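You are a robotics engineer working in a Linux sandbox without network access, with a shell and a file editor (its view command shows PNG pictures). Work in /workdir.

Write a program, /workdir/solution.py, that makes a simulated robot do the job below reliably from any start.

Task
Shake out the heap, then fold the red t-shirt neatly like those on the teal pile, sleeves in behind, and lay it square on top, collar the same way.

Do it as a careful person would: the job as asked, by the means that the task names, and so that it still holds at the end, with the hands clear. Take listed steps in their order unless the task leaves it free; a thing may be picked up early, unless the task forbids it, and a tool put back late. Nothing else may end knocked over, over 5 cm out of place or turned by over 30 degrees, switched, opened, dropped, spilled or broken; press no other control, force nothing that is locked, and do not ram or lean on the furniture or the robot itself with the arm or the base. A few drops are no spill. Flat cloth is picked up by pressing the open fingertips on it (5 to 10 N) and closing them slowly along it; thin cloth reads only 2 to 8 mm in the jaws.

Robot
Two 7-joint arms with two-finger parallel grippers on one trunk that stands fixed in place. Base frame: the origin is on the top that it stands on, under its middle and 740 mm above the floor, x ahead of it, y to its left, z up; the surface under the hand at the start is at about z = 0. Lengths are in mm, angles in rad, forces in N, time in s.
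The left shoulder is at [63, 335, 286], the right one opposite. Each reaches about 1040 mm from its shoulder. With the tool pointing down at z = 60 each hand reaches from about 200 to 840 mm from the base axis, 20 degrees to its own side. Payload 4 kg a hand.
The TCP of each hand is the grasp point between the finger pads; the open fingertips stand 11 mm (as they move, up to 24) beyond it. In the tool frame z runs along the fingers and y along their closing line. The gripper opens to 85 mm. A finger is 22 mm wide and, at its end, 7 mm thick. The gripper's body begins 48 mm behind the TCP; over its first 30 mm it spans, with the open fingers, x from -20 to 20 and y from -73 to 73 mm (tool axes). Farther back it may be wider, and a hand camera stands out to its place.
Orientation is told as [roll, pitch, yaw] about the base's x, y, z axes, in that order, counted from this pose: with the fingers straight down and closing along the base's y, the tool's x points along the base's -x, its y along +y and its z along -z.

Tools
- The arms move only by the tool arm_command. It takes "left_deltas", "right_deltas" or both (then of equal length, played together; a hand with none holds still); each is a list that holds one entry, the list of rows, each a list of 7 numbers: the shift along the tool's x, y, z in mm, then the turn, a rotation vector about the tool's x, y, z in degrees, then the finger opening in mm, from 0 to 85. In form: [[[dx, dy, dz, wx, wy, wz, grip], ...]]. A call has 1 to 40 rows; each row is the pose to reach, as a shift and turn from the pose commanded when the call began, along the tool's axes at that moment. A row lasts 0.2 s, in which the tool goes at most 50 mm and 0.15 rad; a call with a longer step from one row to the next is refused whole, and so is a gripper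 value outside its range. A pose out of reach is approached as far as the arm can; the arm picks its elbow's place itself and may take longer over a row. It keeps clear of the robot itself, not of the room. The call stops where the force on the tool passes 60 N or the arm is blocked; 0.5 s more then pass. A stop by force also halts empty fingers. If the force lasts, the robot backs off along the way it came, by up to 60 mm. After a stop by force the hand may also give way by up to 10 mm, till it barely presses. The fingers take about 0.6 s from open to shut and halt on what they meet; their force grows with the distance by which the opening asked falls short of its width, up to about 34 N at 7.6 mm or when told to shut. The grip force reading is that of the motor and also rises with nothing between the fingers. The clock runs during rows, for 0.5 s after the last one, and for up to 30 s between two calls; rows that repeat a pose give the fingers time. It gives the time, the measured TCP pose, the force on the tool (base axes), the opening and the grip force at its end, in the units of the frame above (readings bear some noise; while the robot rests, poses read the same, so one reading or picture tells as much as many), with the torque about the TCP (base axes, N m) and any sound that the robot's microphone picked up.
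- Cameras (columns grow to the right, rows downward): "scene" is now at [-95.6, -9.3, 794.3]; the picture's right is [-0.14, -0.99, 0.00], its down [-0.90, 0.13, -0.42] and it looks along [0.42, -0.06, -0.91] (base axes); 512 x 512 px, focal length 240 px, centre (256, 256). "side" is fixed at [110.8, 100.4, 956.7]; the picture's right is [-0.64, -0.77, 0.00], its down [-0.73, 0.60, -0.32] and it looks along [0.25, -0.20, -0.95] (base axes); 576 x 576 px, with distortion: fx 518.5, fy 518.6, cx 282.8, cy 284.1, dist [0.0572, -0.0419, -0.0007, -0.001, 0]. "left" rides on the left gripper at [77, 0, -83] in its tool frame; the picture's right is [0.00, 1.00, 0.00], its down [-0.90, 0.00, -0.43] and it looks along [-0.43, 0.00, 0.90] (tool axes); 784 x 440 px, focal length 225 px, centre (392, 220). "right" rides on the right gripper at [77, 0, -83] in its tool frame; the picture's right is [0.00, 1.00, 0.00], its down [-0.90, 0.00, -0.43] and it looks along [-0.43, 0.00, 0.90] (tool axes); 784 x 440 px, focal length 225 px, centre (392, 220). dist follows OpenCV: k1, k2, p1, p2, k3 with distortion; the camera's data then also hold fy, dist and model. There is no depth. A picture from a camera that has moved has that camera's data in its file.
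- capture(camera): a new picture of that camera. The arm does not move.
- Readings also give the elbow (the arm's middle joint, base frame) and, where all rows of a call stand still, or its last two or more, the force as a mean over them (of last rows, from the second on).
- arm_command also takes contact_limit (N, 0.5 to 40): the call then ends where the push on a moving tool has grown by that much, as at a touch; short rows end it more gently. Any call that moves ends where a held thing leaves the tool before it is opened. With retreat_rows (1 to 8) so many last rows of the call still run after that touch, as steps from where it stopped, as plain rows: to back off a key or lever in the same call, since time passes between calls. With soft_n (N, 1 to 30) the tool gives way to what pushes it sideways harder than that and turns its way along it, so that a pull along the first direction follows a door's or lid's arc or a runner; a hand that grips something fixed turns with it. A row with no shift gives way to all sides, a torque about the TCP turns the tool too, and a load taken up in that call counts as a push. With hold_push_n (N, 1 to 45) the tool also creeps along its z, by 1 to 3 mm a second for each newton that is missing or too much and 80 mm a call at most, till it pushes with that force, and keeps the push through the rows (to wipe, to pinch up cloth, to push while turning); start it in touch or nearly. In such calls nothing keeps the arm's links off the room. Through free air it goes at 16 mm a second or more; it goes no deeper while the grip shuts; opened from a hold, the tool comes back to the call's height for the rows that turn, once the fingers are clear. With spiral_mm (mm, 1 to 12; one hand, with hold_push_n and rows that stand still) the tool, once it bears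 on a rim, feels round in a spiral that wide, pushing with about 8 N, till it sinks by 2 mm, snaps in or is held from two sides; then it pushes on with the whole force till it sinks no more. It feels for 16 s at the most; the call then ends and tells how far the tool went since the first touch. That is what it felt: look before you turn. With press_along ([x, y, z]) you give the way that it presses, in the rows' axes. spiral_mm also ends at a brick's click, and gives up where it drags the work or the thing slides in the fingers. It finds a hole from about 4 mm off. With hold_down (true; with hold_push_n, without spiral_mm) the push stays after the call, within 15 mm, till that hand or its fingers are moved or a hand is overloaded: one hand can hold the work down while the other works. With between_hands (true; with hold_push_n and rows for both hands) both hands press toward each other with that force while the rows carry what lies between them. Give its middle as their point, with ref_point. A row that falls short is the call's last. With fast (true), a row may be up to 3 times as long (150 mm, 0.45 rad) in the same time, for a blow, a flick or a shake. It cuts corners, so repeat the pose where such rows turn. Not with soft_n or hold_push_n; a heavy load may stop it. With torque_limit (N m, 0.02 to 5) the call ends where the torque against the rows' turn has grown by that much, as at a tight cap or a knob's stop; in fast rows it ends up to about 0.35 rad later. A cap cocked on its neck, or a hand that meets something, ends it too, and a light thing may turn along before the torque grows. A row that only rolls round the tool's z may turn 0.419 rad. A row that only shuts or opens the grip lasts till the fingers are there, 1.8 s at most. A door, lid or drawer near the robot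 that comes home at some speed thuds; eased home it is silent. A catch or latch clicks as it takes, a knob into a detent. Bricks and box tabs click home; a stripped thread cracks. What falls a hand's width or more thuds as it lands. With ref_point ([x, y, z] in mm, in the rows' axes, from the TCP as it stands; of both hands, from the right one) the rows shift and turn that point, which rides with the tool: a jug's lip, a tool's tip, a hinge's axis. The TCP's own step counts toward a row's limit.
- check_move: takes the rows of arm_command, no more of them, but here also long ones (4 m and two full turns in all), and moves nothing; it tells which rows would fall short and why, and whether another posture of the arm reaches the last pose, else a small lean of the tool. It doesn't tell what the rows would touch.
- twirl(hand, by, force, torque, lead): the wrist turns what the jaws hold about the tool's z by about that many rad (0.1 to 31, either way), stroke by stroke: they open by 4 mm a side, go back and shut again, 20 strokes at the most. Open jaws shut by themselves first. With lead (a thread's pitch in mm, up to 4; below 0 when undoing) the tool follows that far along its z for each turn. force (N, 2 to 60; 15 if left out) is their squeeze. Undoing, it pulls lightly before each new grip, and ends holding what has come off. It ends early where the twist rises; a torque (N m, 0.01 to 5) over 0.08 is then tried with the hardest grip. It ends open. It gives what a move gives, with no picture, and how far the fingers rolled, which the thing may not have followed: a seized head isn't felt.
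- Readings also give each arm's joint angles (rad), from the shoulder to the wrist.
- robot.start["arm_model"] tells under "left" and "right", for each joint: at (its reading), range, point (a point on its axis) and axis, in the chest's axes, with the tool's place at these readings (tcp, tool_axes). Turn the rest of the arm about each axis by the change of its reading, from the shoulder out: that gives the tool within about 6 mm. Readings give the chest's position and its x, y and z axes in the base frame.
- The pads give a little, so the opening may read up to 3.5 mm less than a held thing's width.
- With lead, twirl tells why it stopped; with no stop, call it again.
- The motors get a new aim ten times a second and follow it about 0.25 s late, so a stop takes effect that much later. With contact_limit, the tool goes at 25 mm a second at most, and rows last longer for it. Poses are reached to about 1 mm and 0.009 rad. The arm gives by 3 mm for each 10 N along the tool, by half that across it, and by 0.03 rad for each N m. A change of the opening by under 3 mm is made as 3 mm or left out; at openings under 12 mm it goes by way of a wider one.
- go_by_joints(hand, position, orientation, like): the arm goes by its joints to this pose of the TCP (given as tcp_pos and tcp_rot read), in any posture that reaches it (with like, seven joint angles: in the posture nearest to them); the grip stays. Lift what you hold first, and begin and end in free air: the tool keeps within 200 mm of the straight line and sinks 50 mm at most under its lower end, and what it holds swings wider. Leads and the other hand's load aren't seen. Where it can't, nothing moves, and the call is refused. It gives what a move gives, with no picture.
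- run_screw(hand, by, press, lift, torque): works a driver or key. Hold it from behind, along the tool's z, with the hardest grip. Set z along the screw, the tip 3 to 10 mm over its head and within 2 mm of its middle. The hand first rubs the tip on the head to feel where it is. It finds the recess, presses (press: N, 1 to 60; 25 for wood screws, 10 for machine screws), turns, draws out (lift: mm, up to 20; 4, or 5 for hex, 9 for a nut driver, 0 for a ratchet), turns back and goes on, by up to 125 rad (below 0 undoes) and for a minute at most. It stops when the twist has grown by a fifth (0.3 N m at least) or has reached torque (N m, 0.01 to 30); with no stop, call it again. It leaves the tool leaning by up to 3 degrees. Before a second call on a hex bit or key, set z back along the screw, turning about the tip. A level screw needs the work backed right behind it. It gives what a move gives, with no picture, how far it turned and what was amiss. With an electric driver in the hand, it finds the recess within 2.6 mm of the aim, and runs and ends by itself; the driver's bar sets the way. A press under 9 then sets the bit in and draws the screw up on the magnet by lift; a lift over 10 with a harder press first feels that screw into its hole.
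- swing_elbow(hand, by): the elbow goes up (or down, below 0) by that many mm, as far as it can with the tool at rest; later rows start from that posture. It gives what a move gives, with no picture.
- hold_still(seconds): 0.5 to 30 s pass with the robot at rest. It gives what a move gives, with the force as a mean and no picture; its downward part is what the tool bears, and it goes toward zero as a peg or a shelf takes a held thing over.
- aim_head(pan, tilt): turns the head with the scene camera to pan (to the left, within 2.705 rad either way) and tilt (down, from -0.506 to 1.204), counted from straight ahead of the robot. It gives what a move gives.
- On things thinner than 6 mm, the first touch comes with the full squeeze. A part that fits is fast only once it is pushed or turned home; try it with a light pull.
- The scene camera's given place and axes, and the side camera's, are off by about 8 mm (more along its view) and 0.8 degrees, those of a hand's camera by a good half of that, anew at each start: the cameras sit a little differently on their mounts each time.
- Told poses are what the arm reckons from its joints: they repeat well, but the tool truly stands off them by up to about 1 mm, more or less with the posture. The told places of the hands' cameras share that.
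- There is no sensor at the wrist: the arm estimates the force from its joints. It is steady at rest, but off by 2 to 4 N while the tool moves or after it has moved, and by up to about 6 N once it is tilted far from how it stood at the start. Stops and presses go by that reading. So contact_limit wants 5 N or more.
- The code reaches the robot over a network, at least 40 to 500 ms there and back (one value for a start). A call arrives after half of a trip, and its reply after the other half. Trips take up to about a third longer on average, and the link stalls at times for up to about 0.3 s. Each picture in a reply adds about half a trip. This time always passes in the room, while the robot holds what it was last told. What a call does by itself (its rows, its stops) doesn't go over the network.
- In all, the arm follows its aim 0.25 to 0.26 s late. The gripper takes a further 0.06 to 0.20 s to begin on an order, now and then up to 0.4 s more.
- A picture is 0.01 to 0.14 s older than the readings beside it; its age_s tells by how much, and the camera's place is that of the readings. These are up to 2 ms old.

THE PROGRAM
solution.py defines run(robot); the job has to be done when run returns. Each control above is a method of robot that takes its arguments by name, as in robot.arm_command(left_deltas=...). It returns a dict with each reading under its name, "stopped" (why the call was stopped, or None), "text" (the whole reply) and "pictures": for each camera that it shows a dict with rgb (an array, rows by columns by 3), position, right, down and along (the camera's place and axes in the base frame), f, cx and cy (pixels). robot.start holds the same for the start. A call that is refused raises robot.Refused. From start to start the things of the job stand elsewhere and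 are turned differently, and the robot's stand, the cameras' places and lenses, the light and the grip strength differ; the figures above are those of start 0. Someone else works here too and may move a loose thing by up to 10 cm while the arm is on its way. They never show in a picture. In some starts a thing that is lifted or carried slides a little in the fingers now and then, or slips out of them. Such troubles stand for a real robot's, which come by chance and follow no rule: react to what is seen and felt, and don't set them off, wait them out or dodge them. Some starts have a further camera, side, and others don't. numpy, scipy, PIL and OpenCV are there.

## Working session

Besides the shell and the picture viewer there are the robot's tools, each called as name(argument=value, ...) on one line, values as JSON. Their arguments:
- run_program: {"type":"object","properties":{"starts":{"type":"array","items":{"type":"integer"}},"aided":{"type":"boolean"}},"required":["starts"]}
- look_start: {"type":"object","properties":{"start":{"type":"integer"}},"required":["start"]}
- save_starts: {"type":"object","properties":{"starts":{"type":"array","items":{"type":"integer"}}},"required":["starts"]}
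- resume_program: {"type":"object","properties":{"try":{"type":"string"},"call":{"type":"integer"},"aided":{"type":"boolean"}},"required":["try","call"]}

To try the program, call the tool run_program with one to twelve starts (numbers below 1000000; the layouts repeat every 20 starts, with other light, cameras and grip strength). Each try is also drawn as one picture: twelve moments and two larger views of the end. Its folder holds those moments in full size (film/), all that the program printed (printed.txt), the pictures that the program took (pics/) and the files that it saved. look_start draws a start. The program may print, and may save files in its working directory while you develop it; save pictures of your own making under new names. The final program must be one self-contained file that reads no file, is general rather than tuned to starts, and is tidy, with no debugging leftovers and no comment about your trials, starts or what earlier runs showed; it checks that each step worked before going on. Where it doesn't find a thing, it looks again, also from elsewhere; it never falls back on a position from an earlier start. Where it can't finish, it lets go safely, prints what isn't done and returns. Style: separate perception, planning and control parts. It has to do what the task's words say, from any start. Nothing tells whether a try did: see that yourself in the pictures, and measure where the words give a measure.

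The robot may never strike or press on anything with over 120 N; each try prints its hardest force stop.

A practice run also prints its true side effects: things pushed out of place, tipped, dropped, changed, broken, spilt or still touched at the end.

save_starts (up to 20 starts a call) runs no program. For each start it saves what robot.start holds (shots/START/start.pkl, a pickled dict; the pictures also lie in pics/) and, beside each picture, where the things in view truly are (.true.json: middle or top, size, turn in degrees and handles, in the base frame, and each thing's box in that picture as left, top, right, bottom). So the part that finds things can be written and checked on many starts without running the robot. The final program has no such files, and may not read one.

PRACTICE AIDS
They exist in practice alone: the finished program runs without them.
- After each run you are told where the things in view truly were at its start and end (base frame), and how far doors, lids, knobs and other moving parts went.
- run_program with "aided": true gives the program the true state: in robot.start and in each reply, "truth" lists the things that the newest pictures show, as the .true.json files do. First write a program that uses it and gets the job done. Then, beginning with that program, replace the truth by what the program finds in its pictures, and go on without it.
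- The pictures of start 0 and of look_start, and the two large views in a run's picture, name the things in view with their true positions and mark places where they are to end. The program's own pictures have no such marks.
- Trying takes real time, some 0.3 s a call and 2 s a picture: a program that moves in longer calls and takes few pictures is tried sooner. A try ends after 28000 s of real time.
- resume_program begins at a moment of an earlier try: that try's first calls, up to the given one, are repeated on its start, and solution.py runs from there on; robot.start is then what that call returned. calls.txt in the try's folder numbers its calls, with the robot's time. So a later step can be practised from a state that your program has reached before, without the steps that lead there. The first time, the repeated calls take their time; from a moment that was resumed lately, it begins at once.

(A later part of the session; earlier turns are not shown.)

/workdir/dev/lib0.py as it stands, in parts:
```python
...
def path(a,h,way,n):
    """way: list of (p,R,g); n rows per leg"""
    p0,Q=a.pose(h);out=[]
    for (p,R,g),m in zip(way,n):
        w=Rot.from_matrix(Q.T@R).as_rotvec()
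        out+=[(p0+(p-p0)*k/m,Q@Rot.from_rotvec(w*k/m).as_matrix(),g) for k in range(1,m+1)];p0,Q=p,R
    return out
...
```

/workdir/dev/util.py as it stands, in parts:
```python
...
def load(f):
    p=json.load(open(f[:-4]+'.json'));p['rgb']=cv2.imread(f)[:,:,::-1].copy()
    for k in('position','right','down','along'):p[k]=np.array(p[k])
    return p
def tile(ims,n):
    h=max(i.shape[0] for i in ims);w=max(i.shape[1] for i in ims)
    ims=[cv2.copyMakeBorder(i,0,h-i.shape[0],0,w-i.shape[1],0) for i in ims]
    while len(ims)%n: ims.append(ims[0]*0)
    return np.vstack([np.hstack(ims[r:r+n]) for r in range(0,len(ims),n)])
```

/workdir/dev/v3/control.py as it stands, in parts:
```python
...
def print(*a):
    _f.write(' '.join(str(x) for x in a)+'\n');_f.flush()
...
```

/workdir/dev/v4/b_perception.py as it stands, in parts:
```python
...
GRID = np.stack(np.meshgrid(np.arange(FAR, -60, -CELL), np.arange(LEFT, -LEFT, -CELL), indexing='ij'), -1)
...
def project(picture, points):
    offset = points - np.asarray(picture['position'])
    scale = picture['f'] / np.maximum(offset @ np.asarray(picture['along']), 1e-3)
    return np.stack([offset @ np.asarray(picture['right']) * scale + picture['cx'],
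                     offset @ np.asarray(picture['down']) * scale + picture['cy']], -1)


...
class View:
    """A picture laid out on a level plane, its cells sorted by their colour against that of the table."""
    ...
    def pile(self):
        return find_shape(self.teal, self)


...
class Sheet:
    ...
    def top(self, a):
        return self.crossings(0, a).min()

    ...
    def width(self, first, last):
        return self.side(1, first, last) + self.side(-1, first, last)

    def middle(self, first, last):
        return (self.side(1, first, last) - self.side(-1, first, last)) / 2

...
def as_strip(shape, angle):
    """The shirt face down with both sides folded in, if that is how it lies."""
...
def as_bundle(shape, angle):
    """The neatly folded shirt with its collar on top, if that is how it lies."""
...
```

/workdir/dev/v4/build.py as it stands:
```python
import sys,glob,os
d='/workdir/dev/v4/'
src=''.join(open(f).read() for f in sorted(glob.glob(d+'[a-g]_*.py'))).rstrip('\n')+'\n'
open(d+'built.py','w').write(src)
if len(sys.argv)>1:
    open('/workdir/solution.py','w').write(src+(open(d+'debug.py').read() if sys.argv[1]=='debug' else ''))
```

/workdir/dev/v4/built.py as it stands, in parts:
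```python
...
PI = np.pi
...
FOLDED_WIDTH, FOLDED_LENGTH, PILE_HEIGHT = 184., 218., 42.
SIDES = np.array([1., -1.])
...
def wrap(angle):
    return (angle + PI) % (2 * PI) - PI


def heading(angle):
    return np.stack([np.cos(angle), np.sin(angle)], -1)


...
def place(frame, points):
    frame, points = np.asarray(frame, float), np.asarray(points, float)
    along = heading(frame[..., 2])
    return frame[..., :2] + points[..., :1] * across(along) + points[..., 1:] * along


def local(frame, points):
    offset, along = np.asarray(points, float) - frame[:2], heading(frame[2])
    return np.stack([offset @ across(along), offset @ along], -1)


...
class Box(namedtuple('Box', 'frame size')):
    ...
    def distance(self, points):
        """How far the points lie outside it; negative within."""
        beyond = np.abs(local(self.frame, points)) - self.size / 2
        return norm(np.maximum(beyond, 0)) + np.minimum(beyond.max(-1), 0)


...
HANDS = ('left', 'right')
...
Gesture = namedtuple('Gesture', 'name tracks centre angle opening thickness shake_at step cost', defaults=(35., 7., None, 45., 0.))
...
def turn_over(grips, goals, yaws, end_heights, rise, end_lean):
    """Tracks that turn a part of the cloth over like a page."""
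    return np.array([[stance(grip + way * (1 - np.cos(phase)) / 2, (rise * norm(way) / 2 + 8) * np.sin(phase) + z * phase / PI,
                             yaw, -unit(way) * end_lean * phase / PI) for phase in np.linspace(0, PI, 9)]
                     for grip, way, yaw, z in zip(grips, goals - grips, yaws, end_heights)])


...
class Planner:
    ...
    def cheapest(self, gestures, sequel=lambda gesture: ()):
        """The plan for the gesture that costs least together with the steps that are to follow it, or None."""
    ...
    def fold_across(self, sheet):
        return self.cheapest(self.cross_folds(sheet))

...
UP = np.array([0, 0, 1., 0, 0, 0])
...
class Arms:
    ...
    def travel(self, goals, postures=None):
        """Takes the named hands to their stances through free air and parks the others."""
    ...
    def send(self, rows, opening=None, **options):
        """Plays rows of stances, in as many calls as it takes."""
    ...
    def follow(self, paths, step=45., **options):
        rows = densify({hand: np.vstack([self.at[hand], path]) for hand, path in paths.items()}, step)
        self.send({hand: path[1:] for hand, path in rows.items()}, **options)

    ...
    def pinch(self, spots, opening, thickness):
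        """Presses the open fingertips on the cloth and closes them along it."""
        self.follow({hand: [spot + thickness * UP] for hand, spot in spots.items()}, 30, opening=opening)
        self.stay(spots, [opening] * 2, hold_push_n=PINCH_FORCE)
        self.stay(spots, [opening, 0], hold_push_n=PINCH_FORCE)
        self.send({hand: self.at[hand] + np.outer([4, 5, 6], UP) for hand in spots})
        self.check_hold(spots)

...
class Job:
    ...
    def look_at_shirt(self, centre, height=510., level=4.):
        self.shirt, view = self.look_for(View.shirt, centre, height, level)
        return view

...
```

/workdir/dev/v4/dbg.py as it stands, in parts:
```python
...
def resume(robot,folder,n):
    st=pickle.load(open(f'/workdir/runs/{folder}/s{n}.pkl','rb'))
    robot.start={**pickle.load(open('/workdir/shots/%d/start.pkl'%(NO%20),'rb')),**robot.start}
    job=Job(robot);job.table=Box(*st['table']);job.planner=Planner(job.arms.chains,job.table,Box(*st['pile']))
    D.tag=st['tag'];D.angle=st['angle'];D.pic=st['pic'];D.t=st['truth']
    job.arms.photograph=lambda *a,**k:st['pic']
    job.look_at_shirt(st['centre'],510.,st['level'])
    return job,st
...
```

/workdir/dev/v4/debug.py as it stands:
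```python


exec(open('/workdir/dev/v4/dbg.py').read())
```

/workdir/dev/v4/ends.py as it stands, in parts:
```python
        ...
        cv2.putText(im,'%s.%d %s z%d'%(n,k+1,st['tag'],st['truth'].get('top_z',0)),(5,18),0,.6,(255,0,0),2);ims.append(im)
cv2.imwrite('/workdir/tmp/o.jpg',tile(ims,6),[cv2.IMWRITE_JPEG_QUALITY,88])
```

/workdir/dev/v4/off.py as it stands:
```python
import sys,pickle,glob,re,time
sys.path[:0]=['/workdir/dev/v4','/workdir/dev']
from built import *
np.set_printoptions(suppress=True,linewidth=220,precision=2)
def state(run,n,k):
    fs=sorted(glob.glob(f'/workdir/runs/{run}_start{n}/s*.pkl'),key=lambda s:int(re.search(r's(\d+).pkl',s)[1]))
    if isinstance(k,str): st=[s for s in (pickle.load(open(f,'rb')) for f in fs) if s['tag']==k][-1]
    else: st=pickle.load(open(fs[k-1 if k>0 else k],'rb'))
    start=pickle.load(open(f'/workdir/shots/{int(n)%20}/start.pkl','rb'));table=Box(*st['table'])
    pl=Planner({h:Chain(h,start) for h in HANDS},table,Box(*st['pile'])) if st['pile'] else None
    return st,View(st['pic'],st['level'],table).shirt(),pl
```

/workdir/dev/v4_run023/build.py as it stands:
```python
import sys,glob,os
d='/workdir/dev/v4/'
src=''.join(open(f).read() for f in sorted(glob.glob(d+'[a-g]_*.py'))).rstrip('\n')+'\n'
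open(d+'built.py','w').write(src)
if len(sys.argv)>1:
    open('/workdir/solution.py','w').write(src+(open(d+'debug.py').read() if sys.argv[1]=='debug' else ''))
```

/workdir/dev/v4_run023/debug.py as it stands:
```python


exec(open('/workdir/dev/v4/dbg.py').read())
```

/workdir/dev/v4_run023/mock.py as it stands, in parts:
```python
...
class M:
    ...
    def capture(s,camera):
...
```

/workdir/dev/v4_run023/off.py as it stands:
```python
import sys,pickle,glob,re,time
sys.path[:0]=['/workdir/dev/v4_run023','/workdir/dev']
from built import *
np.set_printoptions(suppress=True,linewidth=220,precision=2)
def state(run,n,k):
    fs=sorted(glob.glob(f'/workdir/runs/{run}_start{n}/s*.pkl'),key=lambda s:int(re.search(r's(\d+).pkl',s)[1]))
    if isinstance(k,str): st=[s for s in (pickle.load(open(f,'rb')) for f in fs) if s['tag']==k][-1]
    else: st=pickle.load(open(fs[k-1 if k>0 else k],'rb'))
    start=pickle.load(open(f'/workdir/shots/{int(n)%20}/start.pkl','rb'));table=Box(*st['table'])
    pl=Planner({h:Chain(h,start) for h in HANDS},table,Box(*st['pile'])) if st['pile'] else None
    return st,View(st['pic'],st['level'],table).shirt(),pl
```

```bash
cd /workdir/dev; cat v3/gest.py | head -60; sed -n 140,230p v3/exp.py | cut -c1-220; grep -n -i 'def \|middle\|cross' v2/exp.py | cut -c1-160 | head -40; for r in 010 011 012 013 014 015 016 017 018 019 020 021 022; do echo "$r: $(grep -h VARIANT ../runs/${r}_*/*.txt | sort -u | head -4 | cut -c1-150 | tr '\n' '|')"; done
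```

```text
from motion import *


def carry(grips, goals, turn, trail, hang, yaws, base=0., lead=(0, 0), drag=30., end_lean=.5, end_z=14.):
    grips, goals = np.atleast_2d(grips), np.atleast_2d(goals)
    start, end = grips.mean(0), goals.mean(0)
    top = base + hang + 20
    above = end + trail * (hang + drag)
    lifted = start + np.asarray(lead) * hang * .5
    steps = [(start, 0, 0, 0), (start + (lifted - start) * .3, .4 * hang, 0, 0), (lifted, .9 * hang, .15, 0),
             ((lifted + above) / 2, top, .6, 0), (above, top, 1, 0),
             (end + trail * (.85 * hang + drag * .7), base + .82 * hang, 1, 0),
             (end + trail * (.5 * hang + drag * .4), base + .4 * hang + 5, 1, .4),
             (end + trail * .18 * hang, base + end_z + .06 * hang, 1, 1), (end, base + end_z, 1, 1)]
    tracks = []
    for grip, goal, yaw in zip(grips, goals, yaws):
        first = local((*start, 0), grip)
        last = local((*end, turn), goal)
        tracks.append([stance(place((*middle, turn * share), first + (last - first) * share), z, yaw + turn * share,
                              trail * end_lean * lean) for middle, z, share, lean in steps])
    return np.array(tracks)


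def turn_over(grips, goals, yaws, end_z, rise=.75, end_lean=0.):
    tracks = []
    for grip, goal, yaw, z in zip(grips, goals, yaws, end_z):
        way = goal - grip
        tracks.append([stance(grip + way * (1 - np.cos(phase)) / 2, (rise * norm(way) / 2 + 8) * np.sin(phase) + z * phase / PI,
                              yaw, -unit(way) * end_lean * phase / PI) for phase in np.linspace(0, PI, 9)])
    return np.array(tracks)


def tuck(grips, inward, yaws, over=0., end_lean=.6):
    steps = [(0, 0, 0), (20, 70, 0), (70, 130, 0), (130, 165, 0), (138, 120, .2), (110, 65, .7), (55, 32, 1), (-over, 16, 1)]
    return np.array([[stance(grip + inward * shift, z, yaw, inward * end_lean * lean) for shift, z, lean in steps]
                     for grip, yaw in zip(grips, yaws)])


def slide(grips, goals, lead, final_lead, yaws, lift=70., end_lean=.1, depth=70., profile=((250, 85), (190, 112), (130, 127), (70, 102), (25, 70), (0, 56))):
    """Tracks that draw a flat bundle by its leading edge over the table and up onto a pile."""
    start, end = grips.mean(0), goals.mean(0)
    first, last = azimuth(lead), azimuth(final_lead)
    gate = end - final_lead * profile[0][0]
    middle = start - lead * depth
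    way = azimuth(gate - final_lead * depth - middle)
    way = first + wrap(way - first)
    last = way + wrap(last - way)
    steps = [(start, 0, first, 0), (start - lead * 3, lift * .6, first, .4)]
    steps += [(middle + heading(way) * 70 * s + heading(first + (way - first) * s) * (depth + 10), lift, first + (way - first) * s, 1) for s in (.33, .66, 1)]
    steps += [(gate - final_lead * depth - heading(way) * 70 * (1 - s) + heading(way + (last - way) * s) * depth, lift + (profile[0][1] - lift) * s, way + (last - way) * s, 1) for s in (0, .5)]
    steps += [(end - final_lead * back, z, last, 1) for back, z in profile]
    tracks = []
    for grip, goal, yaw in zip(grips, goals, yaws):
        a, b = local((*start, first), grip), local((*end, last), goal)
        tracks.append([stance(place((*p, t), a + (b - a) * min(1, i / 4)), z, yaw + t - first, -heading(t) * end_lean * k)
                       for i, (p, z, t, k) in enumerate(steps)])
    return np.array(tracks)
            print('TROUBLE',e);s.letgo();what='trouble'
        raise Trouble('not flat')

def pop():
    import fcntl
    with open('/workdir/tmp/queue.txt','r+') as f:
        fcntl.flock(f,fcntl.LOCK_EX);L=f.read().strip().split('\n');f.seek(0);f.truncate();f.write('\n'.join(L[1:]))
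    print('VARIANT',L[0]);return eval('dict(%s)'%L[0])
7:def start_no(): return int(os.getcwd().split('start')[-1].split('_')[0])
8:def px(P): return np.stack([(LEFT-P[...,1])/CELL,(FAR-P[...,0])/CELL],-1)
10:    def __init__(s,shape,frame):
16:    def hem(s,a):
18:    def top(s,a):
20:    def side(s,sg,d0,d1):
22:    def align(s,offset=0):
28:    def __init__(s,robot):
30:    def truth(s,r):
34:    def cap(s,cam):
36:    def look(s,tag,c=(440,-50),z=380,h=4,hand='right'):
44:    def mark(s,P):
47:    def collar(s,expect=None):
54:    def plan(s,tracks,hands=None,release=True):
60:    def do(s,plan,what,opening=35,height=7,step=45,shake=None,release=True,wide=32):
73:    def begin(s):
77:    def diag(s):
89:    def flatten(s,A=135,centre=(440,-40)):
010: 
011: VARIANT k='M',pile=(351,417,64),a=68,lead=0|
012: VARIANT k='M',pile=(351,417,64),a=68,lead=1.6|
013: 
014: VARIANT k='S',op=45,ins=10,kw=dict(end_lean=.1)|
015: VARIANT k='Sh',op=45,ins=10,peek=4|
016: VARIANT k='Cs',op=45,ins=10,peek=4|
017: VARIANT k='S',op=45,ins=10,kw=dict(end_lean=.1)|
018: VARIANT k='Sh',op=45,ins=10,peek=4|
019: VARIANT k='Cs',op=45,ins=10,peek=4|
020: VARIANT k='S',op=45,ins=10,ov=-3,peek=9|
021: VARIANT k='S',op=40,ins=10,ov=-3,peek=9,kw=dict(lift=90,profile=((250,110),(195,150),(145,172),(95,145),(45,92),(15,64),(0,56)))|
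022: 
```

```bash
cd /workdir/runs; ls 011_* 012_* 013_start0 016_* 019_*| tr '\n' ' '; echo; cat 011_*/solution.py | tail -50 | cut -c1-230; grep -h '' 013_start*/printed.txt | grep -iE 'variant|mode|cross|middle' | head -30 | cut -c1-200; ls 011_*/ 012_*/ | grep png
```

```text
011_start17: calls.txt film film.png log.txt pics printed.txt s1.png s2.png solution.py  012_start17: calls.txt film film.png log.txt pics printed.txt s1.png s2.png solution.py  013_start0: calls.txt film film.png log.txt pics printed.txt s1.png s2.png s3.png s4.png s5.png s6.png solution.py  016_start0: calls.txt film film.png log.txt printed.txt solution.py  019_start0: calls.txt film film.png log.txt pics printed.txt s1.png s2.png solution.py 
import sys; sys.path.insert(0,'/workdir/dev/v3')
from exp import *
from exp import print
def run(robot):
    try: main(robot)
    except Exception: print(traceback.format_exc())
def main(robot):
    x=X(robot);o=pop();print(robot.start.keys())
    x.see(robot.start['pictures']['right'],'in')
    pc=v(*o['pile'][:2]);pa=np.radians(o['pile'][2]+90);pu=heading(pa);g=np.r_[pc+pu*114,pa+PI]
    offs=[o.get('a',66),-o.get('a',66)];cl=o.get('cl',0)
    if o['k']=='M':
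        b=Body(x.S,x.collar());f=b.frame;th=f[2]
        m=(b.side(1,200,260)+b.side(-1,200,260))/2
        T=carry(place(f,[(m+a,228) for a in offs]),place(g,[(a,214) for a in offs]),wrap(g[2]-th),pu,215,[th+PI/2+cl]*2,base=42,drag=10,end_z=22,lead=-heading(th)*o.get('lead',0))
    else:
        cd=o['cd'];q=local((0,0,cd+PI),x.S.points);a0=np.median(q[:,0]);h=np.r_[place((0,0,cd+PI),(a0,q[:,1].min())),cd+PI];pb=Body(x.S,h)
        T=carry(place(h,[(a,pb.hem(a)-20) for a in offs]),place(g,[(a,208) for a in offs]),wrap(g[2]-h[2]),pu,205,[h[2]+PI/2+cl]*2,base=42,drag=10,lead=heading(cd)*o.get('lead',1),end_z=24)
    x.do(x.plan(T),o['k'],opening=o.get('op',40),height=12,wide=42,peek=4)
    x.look(o['k'],pc,z=280,h=55,hand='left')
film.png
s1.png
s2.png
film.png
s1.png
s2.png
```

```bash
cd /workdir/runs; python3 - <<'E'
import cv2,numpy as np,glob,sys
sys.path.insert(0,'/workdir/dev')
from util import *
ims=[]
for f in ['011_start17/s1.png','011_start17/s2.png','012_start17/s2.png']+sorted(glob.glob('011_start17/pics/*scene.png'))+sorted(glob.glob('012_start17/pics/*scene.png'))+['019_start0/s2.png']:
    im=cv2.resize(cv2.imread(f),(480,480));cv2.putText(im,f,(5,20),0,.6,(255,0,0),2);ims.append(im)
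cv2.imwrite('/workdir/tmp/o.jpg',tile(ims,4))
E
tail -22 019_start0/solution.py | cut -c1-240
```

```text
    r=cv2.minAreaRect(S.points.astype(np.float32));t=th+wrap((np.radians(r[2])-th)*4)/4
    q=local((0,0,t),S.points);lo,hi=np.percentile(q,[.5,99.5],axis=0)
    return np.r_[place((0,0,t),((lo[0]+hi[0])/2,lo[1])),t],hi-lo+2
def main(robot):
    x=X(robot);n=start_no();P=pop();print(P)
    px_,py_,yaw=PILES[n];pc=v(px_,py_);pa=np.radians(yaw+90);pu=heading(pa);g=np.r_[pc+pu*114,pa+PI]
    x.look('H',(393,-154),z=260,h=15)
    h,(W,L)=box(x.S,1.17);print(h,W,L);th=h[2];dv=heading(th);av=across(dv);o=(229-L)/2;gav=across(-pu)
    k=P['k'];op=P.get('op',45);ins=P.get('ins',10);kw=P.get('kw',{})
    if k=='S':
        G=v((W/2-ins,62),(W/2-ins,L-28));T=slide(place(h,G),place(g,G+[P.get('ov',3),o]),av,gav,[th]*2,**kw)
    elif k=='F':
        G=v((60,L-ins),(-60,L-ins));T=slide(place(h,G),place(g,G+[0,o+P.get('ov',3)]),dv,-pu,[th+PI/2]*2,**kw)
    elif k=='Sh':
        G=v((W/2-ins,62),(W/2-ins,L-28))
        T=carry(place(h,G),place(g,G+[3,o]),wrap(g[2]-th),-gav,170,[th]*2,base=42,drag=10,lead=av*.3,end_z=18,end_lean=.5)
    elif k=='Cs':
        G=v((W/2-ins,62),(ins-W/2,62))
        T=carry(place(h,G),place(g,G+[0,o]),wrap(g[2]-th),-pu,165,[th]*2,base=42,drag=10,lead=-dv*.3,end_z=20,end_lean=.3)
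    pl=x.plan(T);print(pl.margin,pl.cost)
    x.do(pl,k,opening=op,height=P.get('hh',14),wide=42,push=P.get('push',7),peek=P.get('peek',7))
    x.look(k,pc,z=280,h=55,hand='left');print(box(x.S,g[2]),g)
```

View /workdir/tmp/o.jpg

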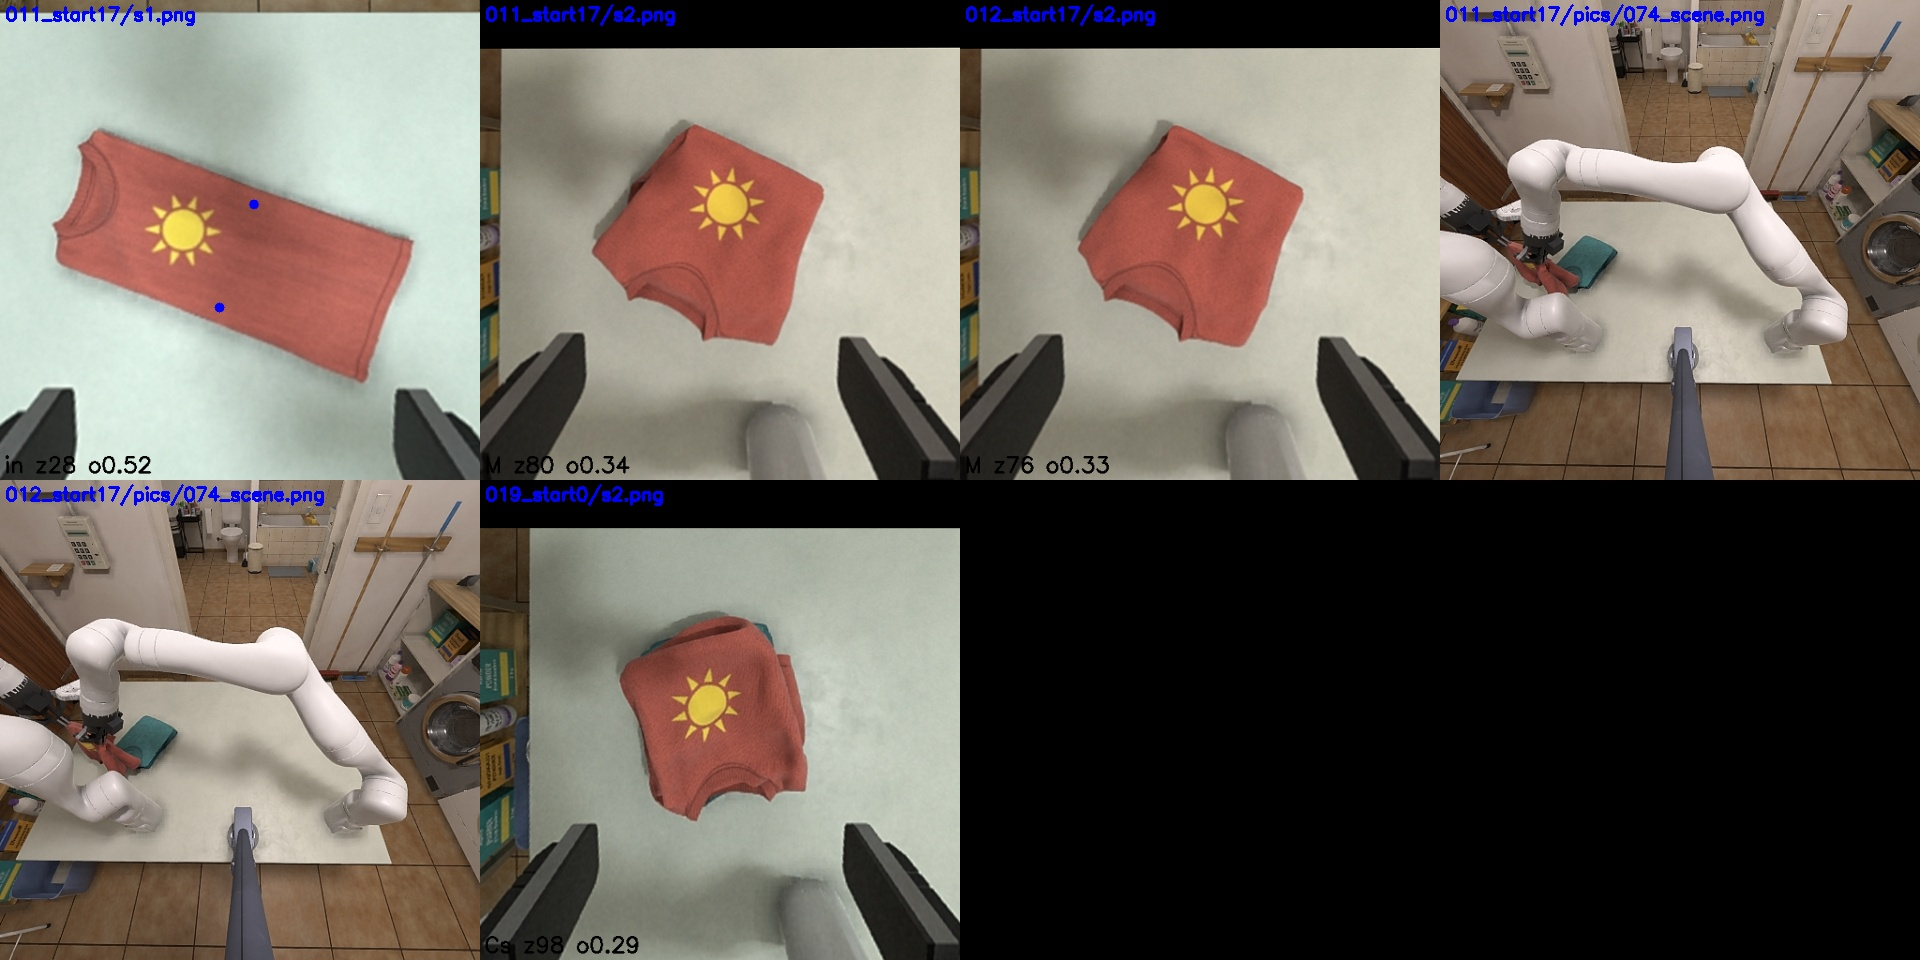

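```bash
cd /workdir/dev/v4; cat > opts.py <<'E'
def pop():
    import fcntl
    with open('/workdir/tmp/queue.txt','r+') as f:
        fcntl.flock(f,fcntl.LOCK_EX);L=f.read().strip().split('\n');f.seek(0);f.truncate();f.write('\n'.join(L[1:]))
    log('VARIANT',L[0],time.ctime());return eval('dict(%s)'%L[0])
def cross(pl,sheet,inset=19,op=40.,plean=.1,elean=.5,goal=-12,z=28,rise=.8,step=32.,side=21):
    offsets = SIDES * (sheet.width(45, 80) / 2 - side)
    grips = np.array([(a, sheet.top(a) + inset) for a in offsets + sheet.middle(45, 80)])
    goals = np.c_[grips[:, 0] - sheet.middle(45, 110) + sheet.middle(-90, -25), 2 * FOLDED_LENGTH + goal - grips[:, 1]]
    tracks = turn_over(place(sheet.frame, grips), place(sheet.frame, goals), [sheet.angle + PI / 2] * 2, [z, z], rise, elean)
    tracks[:, 0, 4:] = plean * heading(sheet.angle)
    return [Gesture('cross fold', tracks, place(sheet.frame, (0, sheet.length * .76)), sheet.angle + PI, op, 8., step=step)]
def main(robot):
    P=pop();job,st=resume(robot,P.get('run','032_start34'),P.get('s',6));pl=job.planner;sheet=as_strip(job.shirt,st['angle']);A=job.arms
    plan=pl.cheapest(cross(pl,sheet,**P.get('g',{})));g=plan.gesture;paths,postures,marks,_=plan.motion;last=marks[-2]
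    log(''.join(paths),[(p[[1,last],4:]@heading(sheet.angle)).round(2).tolist() for p in paths.values()],plan.cost)
    D.tag='cross fold';D.angle=g.angle
    def peek():
        if P.get('peek'):
            for h in HANDS: robot.capture(camera=h)
    A.travel({h:p[0] for h,p in paths.items()},postures)
    A.pinch({h:p[1] for h,p in paths.items()},g.opening,g.thickness);peek()
    A.follow({h:p[2:last+1] for h,p in paths.items()},g.step);peek()
    fw=np.r_[heading(sheet.angle),0,0,0,0]
    if 'rel' in P:
        R=np.array(P['rel'],float)
        A.send({h:p[last]+np.outer(R[:,0],fw)+np.outer(R[:,1],UP) for h,p in paths.items()},R[:,2]);peek()
        A.follow({h:[A.at[h]+80*UP] for h in paths})
    else:
        A.send({h:p[last]+np.outer([0,0,.3,1],p[-2]-p[last]) for h,p in paths.items()},36.);peek()
        A.follow({h:p[-1:] for h,p in paths.items()})
    job.look_at_shirt(g.centre,400.,15.);as_bundle(job.shirt,g.angle);log(time.ctime())
E
cat > ../../tmp/queue.txt <<'E'
peek=1
rel=[(0,0,18),(0,0,18),(0,0,18),(15,0,18),(30,0,18),(45,0,18),(60,4,18),(70,15,18)]
g=dict(plean=0,step=45.)
E
grep -n 'LOOK s6' ../../runs/032_start34/log.txt | cut -c1-80; python3 build.py debug
```

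```text
97:LOOK s6 #78 second side c [466. -22.] area 0.55 em 0.00 cut 0 collar 17 hem 0
```

resume_program(try="032_start34", call=78, aided=true)

```text
start 34: the program ran to its end; ended at 276 s after 19 calls; force stops 0; side effects: none; picture: runs/033_start34/film.png
truly, at the start (base frame, mm): small red t-shirt middle [184.0, -60.0, 33.0], its own corners (two of the hem, then the upper outer ends) [[259.0, -56.0, 2.0], [198.0, -61.0, 2.0], [144.0, 42.0, 1.0], [239.0, -130.0, 1.0]], the middle of its top edge [101.0, -47.0, 9.0], 20% lying open; folded teal t-shirt middle [347.0, 346.0, 31.0], turned 64.0 degrees; folded teal t-shirt middle [349.0, 337.0, 10.0], turned 61.0 degrees
truly, at the end (base frame, mm): small red t-shirt middle [363.0, -51.0, 13.0], its own corners (two of the hem, then the upper outer ends) [[290.0, -122.0, 10.0], [269.0, -44.0, 12.0], [348.0, -93.0, 25.0], [333.0, -108.0, 15.0]], the middle of its top edge [259.0, -71.0, 4.0], 29% lying open; folded teal t-shirt middle [347.0, 346.0, 31.0], turned 64.0 degrees; folded teal t-shirt middle [349.0, 337.0, 10.0], turned 61.0 degrees
```

resume_program(try="032_start34", call=78, aided=true)

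```text
start 34: the program ran to its end; ended at 263 s after 8 calls; force stops 0; side effects: none; picture: runs/034_start34/film.png
truly, at the start (base frame, mm): small red t-shirt middle [184.0, -60.0, 33.0], its own corners (two of the hem, then the upper outer ends) [[259.0, -56.0, 2.0], [198.0, -61.0, 2.0], [144.0, 42.0, 1.0], [239.0, -130.0, 1.0]], the middle of its top edge [101.0, -47.0, 9.0], 20% lying open; folded teal t-shirt middle [347.0, 346.0, 31.0], turned 64.0 degrees; folded teal t-shirt middle [349.0, 337.0, 10.0], turned 61.0 degrees
truly, at the end (base frame, mm): small red t-shirt middle [368.0, -51.0, 14.0], its own corners (two of the hem, then the upper outer ends) [[292.0, -120.0, 11.0], [269.0, -45.0, 9.0], [327.0, -17.0, 15.0], [352.0, -112.0, 9.0]], the middle of its top edge [272.0, -70.0, 8.0], 28% lying open; folded teal t-shirt middle [349.0, 337.0, 10.0], turned 61.0 degrees; folded teal t-shirt middle [347.0, 346.0, 31.0], turned 64.0 degrees
```

resume_program(try="032_start34", call=78, aided=true)

```text
start 34: the program ran to its end; ended at 273 s after 13 calls; force stops 0; side effects: none; picture: runs/035_start34/film.png
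truly, at the start (base frame, mm): small red t-shirt middle [184.0, -60.0, 33.0], its own corners (two of the hem, then the upper outer ends) [[259.0, -56.0, 2.0], [198.0, -61.0, 2.0], [144.0, 42.0, 1.0], [239.0, -130.0, 1.0]], the middle of its top edge [101.0, -47.0, 9.0], 20% lying open; folded teal t-shirt middle [347.0, 346.0, 31.0], turned 64.0 degrees; folded teal t-shirt middle [349.0, 337.0, 10.0], turned 61.0 degrees
truly, at the end (base frame, mm): small red t-shirt middle [372.0, -46.0, 14.0], its own corners (two of the hem, then the upper outer ends) [[287.0, -111.0, 9.0], [270.0, -34.0, 10.0], [299.0, -16.0, 11.0], [445.0, -78.0, 22.0]], the middle of its top edge [265.0, -73.0, 16.0], 28% lying open; folded teal t-shirt middle [347.0, 346.0, 31.0], turned 64.0 degrees; folded teal t-shirt middle [349.0, 337.0, 10.0], turned 61.0 degrees
```

```bash
cd /workdir/runs; for d in 033* 034* 035*; do echo; cut -c1-200 $d/log.txt | grep -v truth; done; ls 033*/pics; cat > /workdir/dev/v4/exps.py <<'E'
import sys;sys.path.insert(0,'/workdir/dev')
from util import *
ims=[]
for r in sys.argv[1:]:
    d=glob.glob(f'/workdir/runs/{r}_*')[0]
    for f in sorted(glob.glob(d+'/pics/*.png'))[:-1]:
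        if 'scene' in f or 'side' in f or '/000' in f: continue
        im=cv2.resize(cv2.imread(f)[120:440,180:604],(424,320));cv2.putText(im,r+f[-14:],(5,20),0,.6,(255,0,0),2);ims.append(im)
    f=sorted(glob.glob(d+'/s*.png'))[-1];im=cv2.imread(f)[140:460,88:512].copy();cv2.putText(im,r,(5,20),0,.6,(255,0,0),2);ims.append(im)
cv2.imwrite('/workdir/tmp/o.jpg',tile(ims,4))
E
rm -f ../tmp/o.jpg; python3 ../dev/v4/exps.py 033 034 035
```

```text
VARIANT peek=1 Mon Dec 28 03:52:19 2026
LOOK s1 #0 second side c [466. -22.] area 0.55 em 0.00 cut 0 collar 17 hem 0 open 0.56 z 33.0 teal [347.0, 346.0, 31.0]
CHECK as_strip 1111 L 433 w 186 188 187 over 3 em None sq 0.00 bot [-72. -72.  -0.   2. -83. -83.]
rightleft [[0.07, -0.09], [0.1, -0.41]] 9.812275298668329
  #1 go_/go_by_joints cpu 1.1 real 10 clk 243.3  l [471, 470, 234] F[1, -2, 1] w32.4 r [670, -52, 143] F[-2, -1, 0] w85.3
  #2 go_/go_by_joints cpu 0.0 real 5 clk 246.5  l [636, 97, 144] F[-1, 0, 0] w32.4 r [670, -52, 143] F[-2, -1, 1] w85.3
  #3 arm/pinch cpu 0.0 real 4 clk 247.8  l [637, 98, 32] F[-2, 0, 1] w40.5 r [670, -52, 31] F[-1, -1, 0] w40.8
  #4 arm/pinch cpu 0.0 real 7 clk 248.8  l [636, 97, 27] F[-1, 0, 1] w40.5 r [670, -50, 28] F[-1, -2, 4] w40.8
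  #5 arm/pinch cpu 0.0 real 55 clk 254.6  l [636, 96, 27] F[-2, 0, 8] w6.5 r [670, -49, 30] F[-2, 0, 8] w2.7
  #6 arm/pinch cpu 0.0 real 15 clk 255.7  l [635, 97, 29] F[0, 0, 0] w5.9 r [669, -50, 32] F[-1, 0, 3] w2.7
  #7 capture cpu 0.0
  #8 capture cpu 0.0
  #9 arm/main cpu 0.0 real 44 clk 260.9  l [272, 4, 48] F[-1, 0, 2] w4.9 r [320, -138, 50] F[0, -2, -1] w2.7
  #10 capture cpu 0.0
  #11 capture cpu 0.0
  #12 arm/main cpu 0.0 real 11 clk 262.9  l [255, 0, 85] F[1, 2, 0] w36.7 r [302, -143, 86] F[-1, 0, -1] w35.9
  #13 capture cpu 0.0
  #14 capture cpu 0.0
  #15 arm/main cpu 0.0 real 11 clk 264.9  l [256, 1, 145] F[0, 2, 1] w36.7 r [302, -143, 145] F[-1, 0, 1] w35.9
  #16 go_/go_by_joints cpu 0.0 real 5 clk 269.4  l [469, 470, 234] F[-2, 0, -1] w36.7 r [302, -143, 145] F[0, 0, 1] w35.9
  #17 go_/go_by_joints cpu 0.0 real 7 clk 274.9  l [470, 470, 234] F[-2, 0, 0] w36.7 r [320, -90, 303] F[-1, -1, -1] w35.9
  #18 arm/photograph cpu 0.0 real 1 clk 276.2  l [470, 470, 234] F[-2, 0, 0] w36.7 r [320, -90, 303] F[-2, -1, -1] w85.3
  #19 capture cpu 0.0
LOOK s2 #19 cross fold c [361. -52.] area 0.27 em 0.70 cut 0 collar None hem 0 open 0.29 z 41.0 teal [347.0, 346.0, 31.0]
CHECK as_bundle 11111 L 215 w 193 193 193 over 4 em [ 11.3 154.2] sq 0.00 bot [ -38.  -38.   -4.   -3.  -22. -176.]
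Mon Dec 28 03:55:26 2026
END

VARIANT rel=[(0,0,18),(0,0,18),(0,0,18),(15,0,18),(30,0,18),(45,0,18),(60,4,18),(70,15,18)] Mon Dec 28 03:56:26 2026
LOOK s1 #0 second side c [466. -22.] area 0.55 em 0.00 cut 0 collar 17 hem 0 open 0.56 z 33.0 teal [347.0, 346.0, 31.0]
CHECK as_strip 1111 L 433 w 186 188 187 over 3 em None sq 0.00 bot [-72. -72.  -0.   2. -83. -83.]
rightleft [[0.07, -0.09], [0.1, -0.41]] 9.812275298668329
  #1 go_/go_by_joints cpu 0.4 real 4 clk 243.1  l [470, 470, 234] F[1, -2, 1] w32.4 r [670, -52, 143] F[-3, 0, 0] w85.3
  #2 go_/go_by_joints cpu 0.0 real 3 clk 246.4  l [637, 97, 144] F[-2, -1, 2] w32.4 r [670, -52, 143] F[-2, 0, 0] w85.3
  #3 arm/pinch cpu 0.0 real 4 clk 247.9  l [637, 98, 32] F[-3, 0, 1] w40.5 r [670, -52, 31] F[-2, 0, -1] w40.8
  #4 arm/pinch cpu 0.0 real 5 clk 248.8  l [636, 98, 28] F[-2, 1, 1] w40.5 r [670, -51, 28] F[-2, -2, 5] w40.8
  #5 arm/pinch cpu 0.0 real 43 clk 254.6  l [636, 96, 28] F[-1, 0, 7] w6.8 r [670, -49, 30] F[-1, 0, 7] w2.7
  #6 arm/pinch cpu 0.0 real 10 clk 255.8  l [636, 97, 29] F[-1, 0, 0] w6.5 r [669, -50, 31] F[0, 0, 3] w2.7
  #7 arm/main cpu 0.0 real 33 clk 260.8  l [271, 4, 48] F[2, -3, 0] w4.3 r [319, -138, 50] F[0, -1, 1] w2.7
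  #8 arm/main cpu 0.0 real 14 clk 263.3  l [214, -11, 53] F[1, 1, 0] w17.6 r [270, -151, 53] F[-1, -1, -1] w18.1
      ! right hand out of reach, approached as far as the arm can: row 7 (row 7: joint 4 at its end (1 is at the shoulder); short by 8.0 mm and 0.0 rad)
TROUBLE a hand fell short of its aim
CRASH Traceback (most recent call last):
  File "<string>", line 79, in run
  File "<string>", line 27, in main
  File "solution.py", line 994, in send
    self.halt(rows)
    ~~~~~~~~~^^^^^^
  File "solution.py", line 945, in halt
    raise Trouble(self.state['stopped'] or 'a hand fell short of its aim')
<run_path>.Trouble: a hand fell short of its aim

END

VARIANT g=dict(plean=0,step=45.) Mon Dec 28 03:59:11 2026
LOOK s1 #0 second side c [466. -22.] area 0.55 em 0.00 cut 0 collar 17 hem 0 open 0.56 z 33.0 teal [347.0, 346.0, 31.0]
CHECK as_strip 1111 L 433 w 186 188 187 over 3 em None sq 0.00 bot [-72. -72.  -0.   2. -83. -83.]
rightleft [[0.04, -0.09], [0.0, -0.41]] 19.298152974217086
  #1 go_/go_by_joints cpu 0.7 real 5 clk 243.4  l [470, 470, 234] F[1, -2, 1] w32.4 r [668, -49, 143] F[-2, 0, 0] w85.3
  #2 go_/go_by_joints cpu 0.0 real 2 clk 246.5  l [634, 96, 144] F[-1, 0, 1] w32.4 r [668, -48, 144] F[-2, 0, 0] w85.3
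  #3 arm/pinch cpu 0.0 real 4 clk 248.0  l [634, 96, 32] F[-2, -2, 0] w40.5 r [668, -48, 32] F[-2, -1, -1] w40.8
  #4 arm/pinch cpu 0.0 real 5 clk 249.0  l [634, 96, 27] F[-1, 0, 2] w40.5 r [668, -47, 28] F[-1, 0, 5] w40.8
  #5 arm/pinch cpu 0.0 real 44 clk 254.8  l [635, 96, 28] F[-1, 0, 7] w3.5 r [669, -46, 30] F[-2, 0, 7] w4.1
  #6 arm/pinch cpu 0.0 real 10 clk 255.9  l [634, 97, 30] F[-1, -1, -1] w3.5 r [668, -46, 31] F[-1, 1, 3] w3.5
  #7 arm/main cpu 0.0 real 27 clk 259.7  l [272, 4, 48] F[1, -2, 0] w3.2 r [320, -138, 49] F[0, 0, 2] w1.9
  #8 arm/main cpu 0.0 real 7 clk 261.1  l [256, 1, 85] F[0, 0, 0] w36.5 r [301, -143, 86] F[0, -2, -2] w35.9
  #9 arm/main cpu 0.0 real 5 clk 262.2  l [255, 0, 146] F[0, -2, 0] w36.5 r [302, -143, 146] F[0, -2, 0] w35.9
  #10 go_/go_by_joints cpu 0.0 real 5 clk 266.6  l [470, 470, 234] F[-2, -2, 0] w36.5 r [302, -143, 146] F[0, -2, 0] w35.9
  #11 go_/go_by_joints cpu 0.0 real 4 clk 271.8  l [470, 470, 234] F[-2, -2, 0] w36.5 r [319, -90, 304] F[-2, 0, -1] w35.9
  #12 arm/photograph cpu 0.0 real 1 clk 273.1  l [470, 470, 234] F[-2, -2, 0] w36.5 r [319, -90, 303] F[-2, 0, -1] w84.8
  #13 capture cpu 0.0
LOOK s2 #13 cross fold c [367. -46.] area 0.27 em 0.71 cut 0 collar 19 hem 0 open 0.28 z 46.0 teal [347.0, 346.0, 31.0]
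CHECK as_bundle 11111 L 218 w 190 192 192 over 5 em [  6.  159.1] sq 0.00 bot [-11. -11.  -1.  -5.  -8.  -8.]
Mon Dec 28 04:01:12 2026
END
106_right.json
106_right.png
114_left.json
114_left.png
115_right.json
115_right.png
117_left.json
117_left.png
118_right.json
118_right.png
120_left.json
120_left.png
121_right.json
121_right.png
127_right.json
127_right.png
```

View /workdir/tmp/o.jpg

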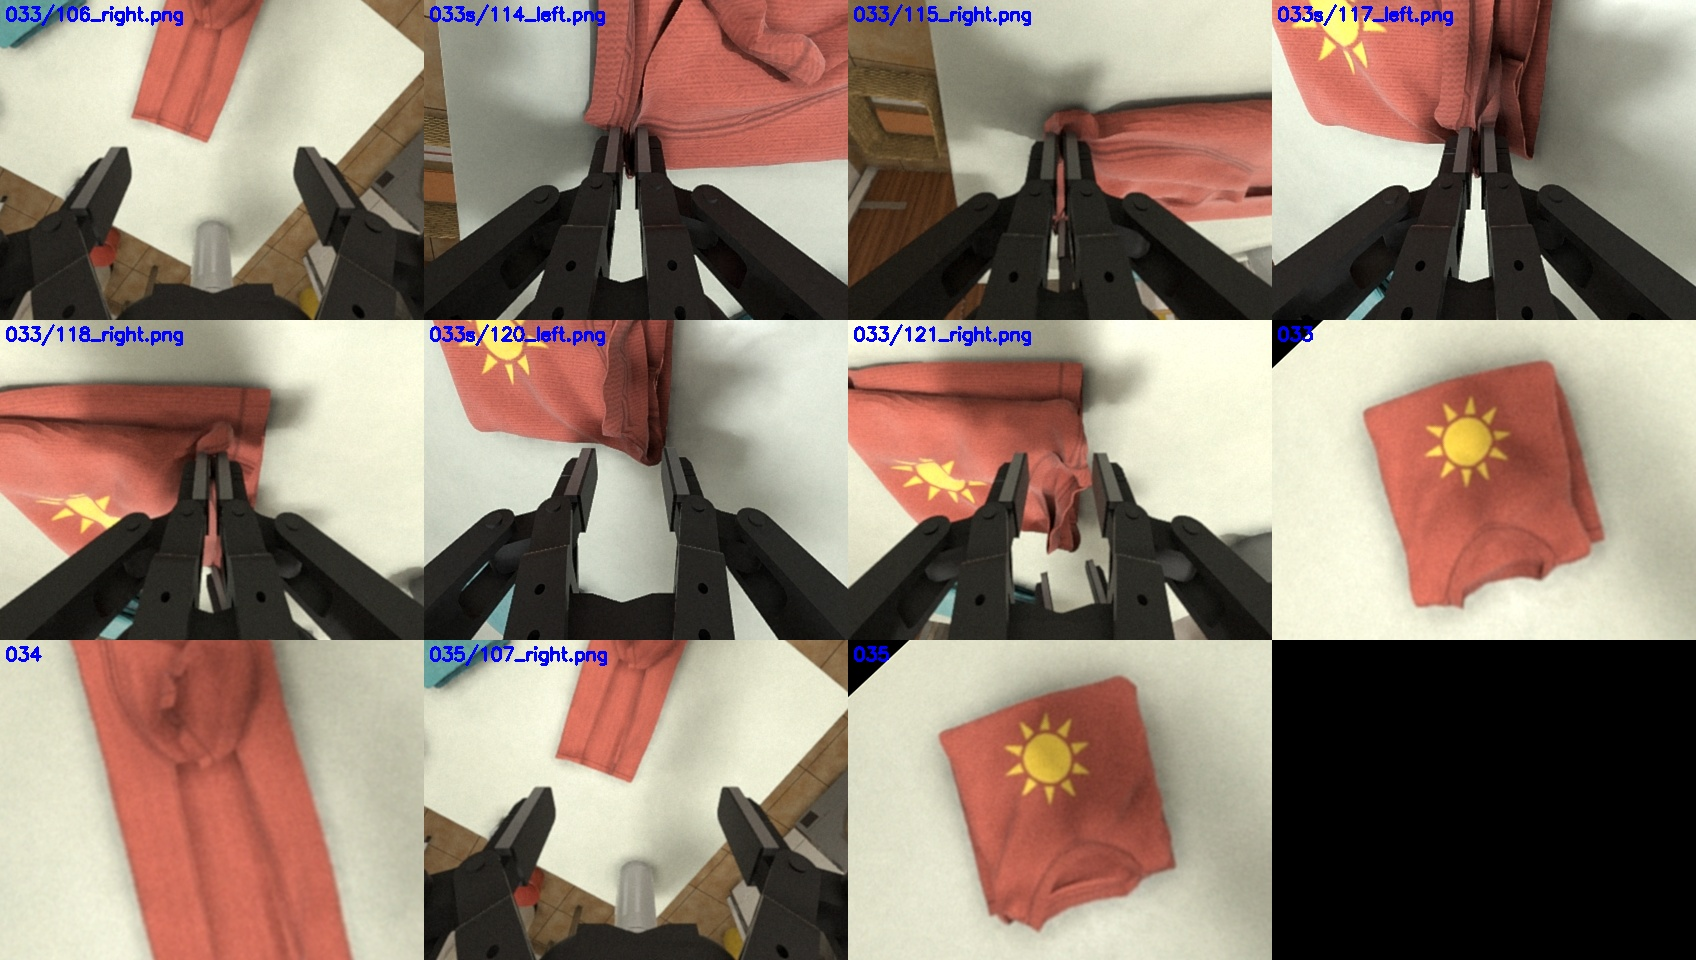

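```bash
cd /workdir/dev/v4; cat >> off.py <<'E'
def looks(run,tag):
    for d in sorted(glob.glob(f'/workdir/runs/{run}_start*')):
        n=d.split('start')[-1];fs=sorted(glob.glob(d+'/s*.pkl'),key=lambda s:int(re.search(r's(\d+).pkl',s)[1]))
        for k,f in enumerate(fs):
            if pickle.load(open(f,'rb'))['tag'] in tag.split(','): yield n,k+1
E
cat > t_lean.py <<'E'
from off import *
flip={('21',9):2,('25',9):1,('28',21):2,('32',9):2,('32',19):2,('34',7):2,('36',9):1}
for n,k in looks('032','cross fold'):
    st,shape,pl=state('032',n,k-1);s=as_strip(shape,st['angle']);p=pl.fold_across(s);last=p.motion.marks[-2]
    print(n,k,'flip',flip.get((n,k),0),round(np.degrees(wrap(s.angle))),[(q[[1,last-2,last],4:]@heading(s.angle)).round(2).tolist() for q in p.motion.paths.values()],[round(s.top(a)) for a in(-85,-70,-53,0,53,70,85)],local(s.frame,np.array(st['truth']['neck'][:2])).round())
for n,k in looks('032','stack'):
    st,shape,pl=state('032',n,k);v=View(st['pic'],st['level'],pl.table);T=GRID[v.teal];T=T[pl.pile.distance(T)>60]
    px=project(st['pic'],np.c_[T,np.full(len(T),57.)]).astype(int)
    print(n,k,len(T),len(T) and (np.median(px,0),np.median(st['pic']['rgb'][px[:,1],px[:,0]],0)))
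E
python3 t_lean.py
```

```text
21 9 flip 2 14 [[0.0, -0.37, -0.5], [0.1, -0.28, -0.22]] [29, 11, 1, 22, 13, 21, 30] [-8. 17.]
21 19 flip 0 -46 [[0.11, -0.29, -0.24], [0.1, -0.37, -0.49]] [24, 16, 5, 14, 3, 10, 14] [ 0. 11.]
25 9 flip 1 178 [[0.1, -0.22, -0.1], [0.1, -0.3, -0.1]] [22, 17, 9, 14, 7, 8, 18] [ 7. 13.]
25 16 flip 0 -165 [[0.12, -0.14, -0.07], [0.08, -0.28, -0.31]] [14, 10, 1, 14, 1, 11, 19] [5. 9.]
26 8 flip 0 180 [[0.1, -0.3, -0.1], [0.1, -0.3, -0.22]] [20, 14, 8, 20, 13, 12, 18] [22. 15.]
26 19 flip 0 -180 [[0.09, -0.24, -0.1], [0.1, -0.37, -0.36]] [14, 10, 3, 14, 9, 16, 22] [-11.   9.]
28 11 flip 0 -45 [[0.12, -0.3, -0.33], [0.06, -0.37, -0.49]] [28, 14, 2, 16, 7, 14, 19] [ 9. 17.]
28 21 flip 2 -1 [[0.06, -0.39, -0.37], [0.1, -0.37, -0.41]] [18, 8, 3, 15, 5, 14, 20] [-7.  7.]
31 8 flip 0 -15 [[0.11, -0.28, -0.21], [-0.04, -0.37, -0.5]] [25, 14, 1, 13, 6, 13, 18] [-4. 14.]
31 21 flip 0 0 [[0.05, -0.37, -0.41], [0.05, -0.37, -0.41]] [21, 15, 6, 16, 5, 13, 17] [ 5. 13.]
32 9 flip 2 -164 [[0.07, -0.16, -0.09], [0.1, -0.42, -0.34]] [19, 12, 3, 16, 7, 16, 26] [4. 5.]
32 19 flip 2 -163 [[0.12, -0.22, -0.15], [0.09, -0.32, -0.33]] [14, 8, 4, 14, 7, 15, 22] [-7.  4.]
33 9 flip 0 -14 [[0.1, -0.28, -0.22], [0.0, -0.37, -0.5]] [18, 14, 3, 18, 5, 11, 31] [ 8. 12.]
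34 7 flip 2 -166 [[0.07, -0.21, -0.09], [0.1, -0.29, -0.41]] [17, 9, 2, 12, 4, 15, 24] [-2.  9.]
34 15 flip 0 165 [[0.12, -0.06, -0.14], [0.13, -0.31, -0.12]] [36, 15, 2, 16, 6, 14, 19] [-0. 12.]
35 7 flip 0 -180 [[0.1, -0.3, -0.1], [0.1, -0.23, -0.15]] [16, 9, 1, 17, 7, 18, 25] [-4. 13.]
36 9 flip 1 -180 [[0.1, -0.3, -0.1], [0.1, -0.23, -0.1]] [20, 11, 3, 16, 4, 11, 20] [-3. 15.]
21 20 785 (array([613., 120.]), array([40., 72., 61.]))
25 17 843 (array([183., 198.]), array([35., 63., 56.]))
26 9 691 (array([192., 192.]), array([38., 73., 69.]))
28 12 37 (array([552.,  19.]), array([39., 64., 54.]))
28 22 29 (array([550.,  19.]), array([39., 65., 54.]))
31 9 217 (array([580.,  10.]), array([27., 49., 40.]))
31 22 225 (array([581.,  11.]), array([29., 52., 43.]))
33 10 77 (array([613.,  48.]), array([40., 73., 67.]))
34 16 1811 (array([176., 247.]), array([46., 89., 83.]))
35 8 1157 (array([182., 205.]), array([44., 79., 70.]))
36 10 1695 (array([177., 227.]), array([31., 57., 47.]))
```

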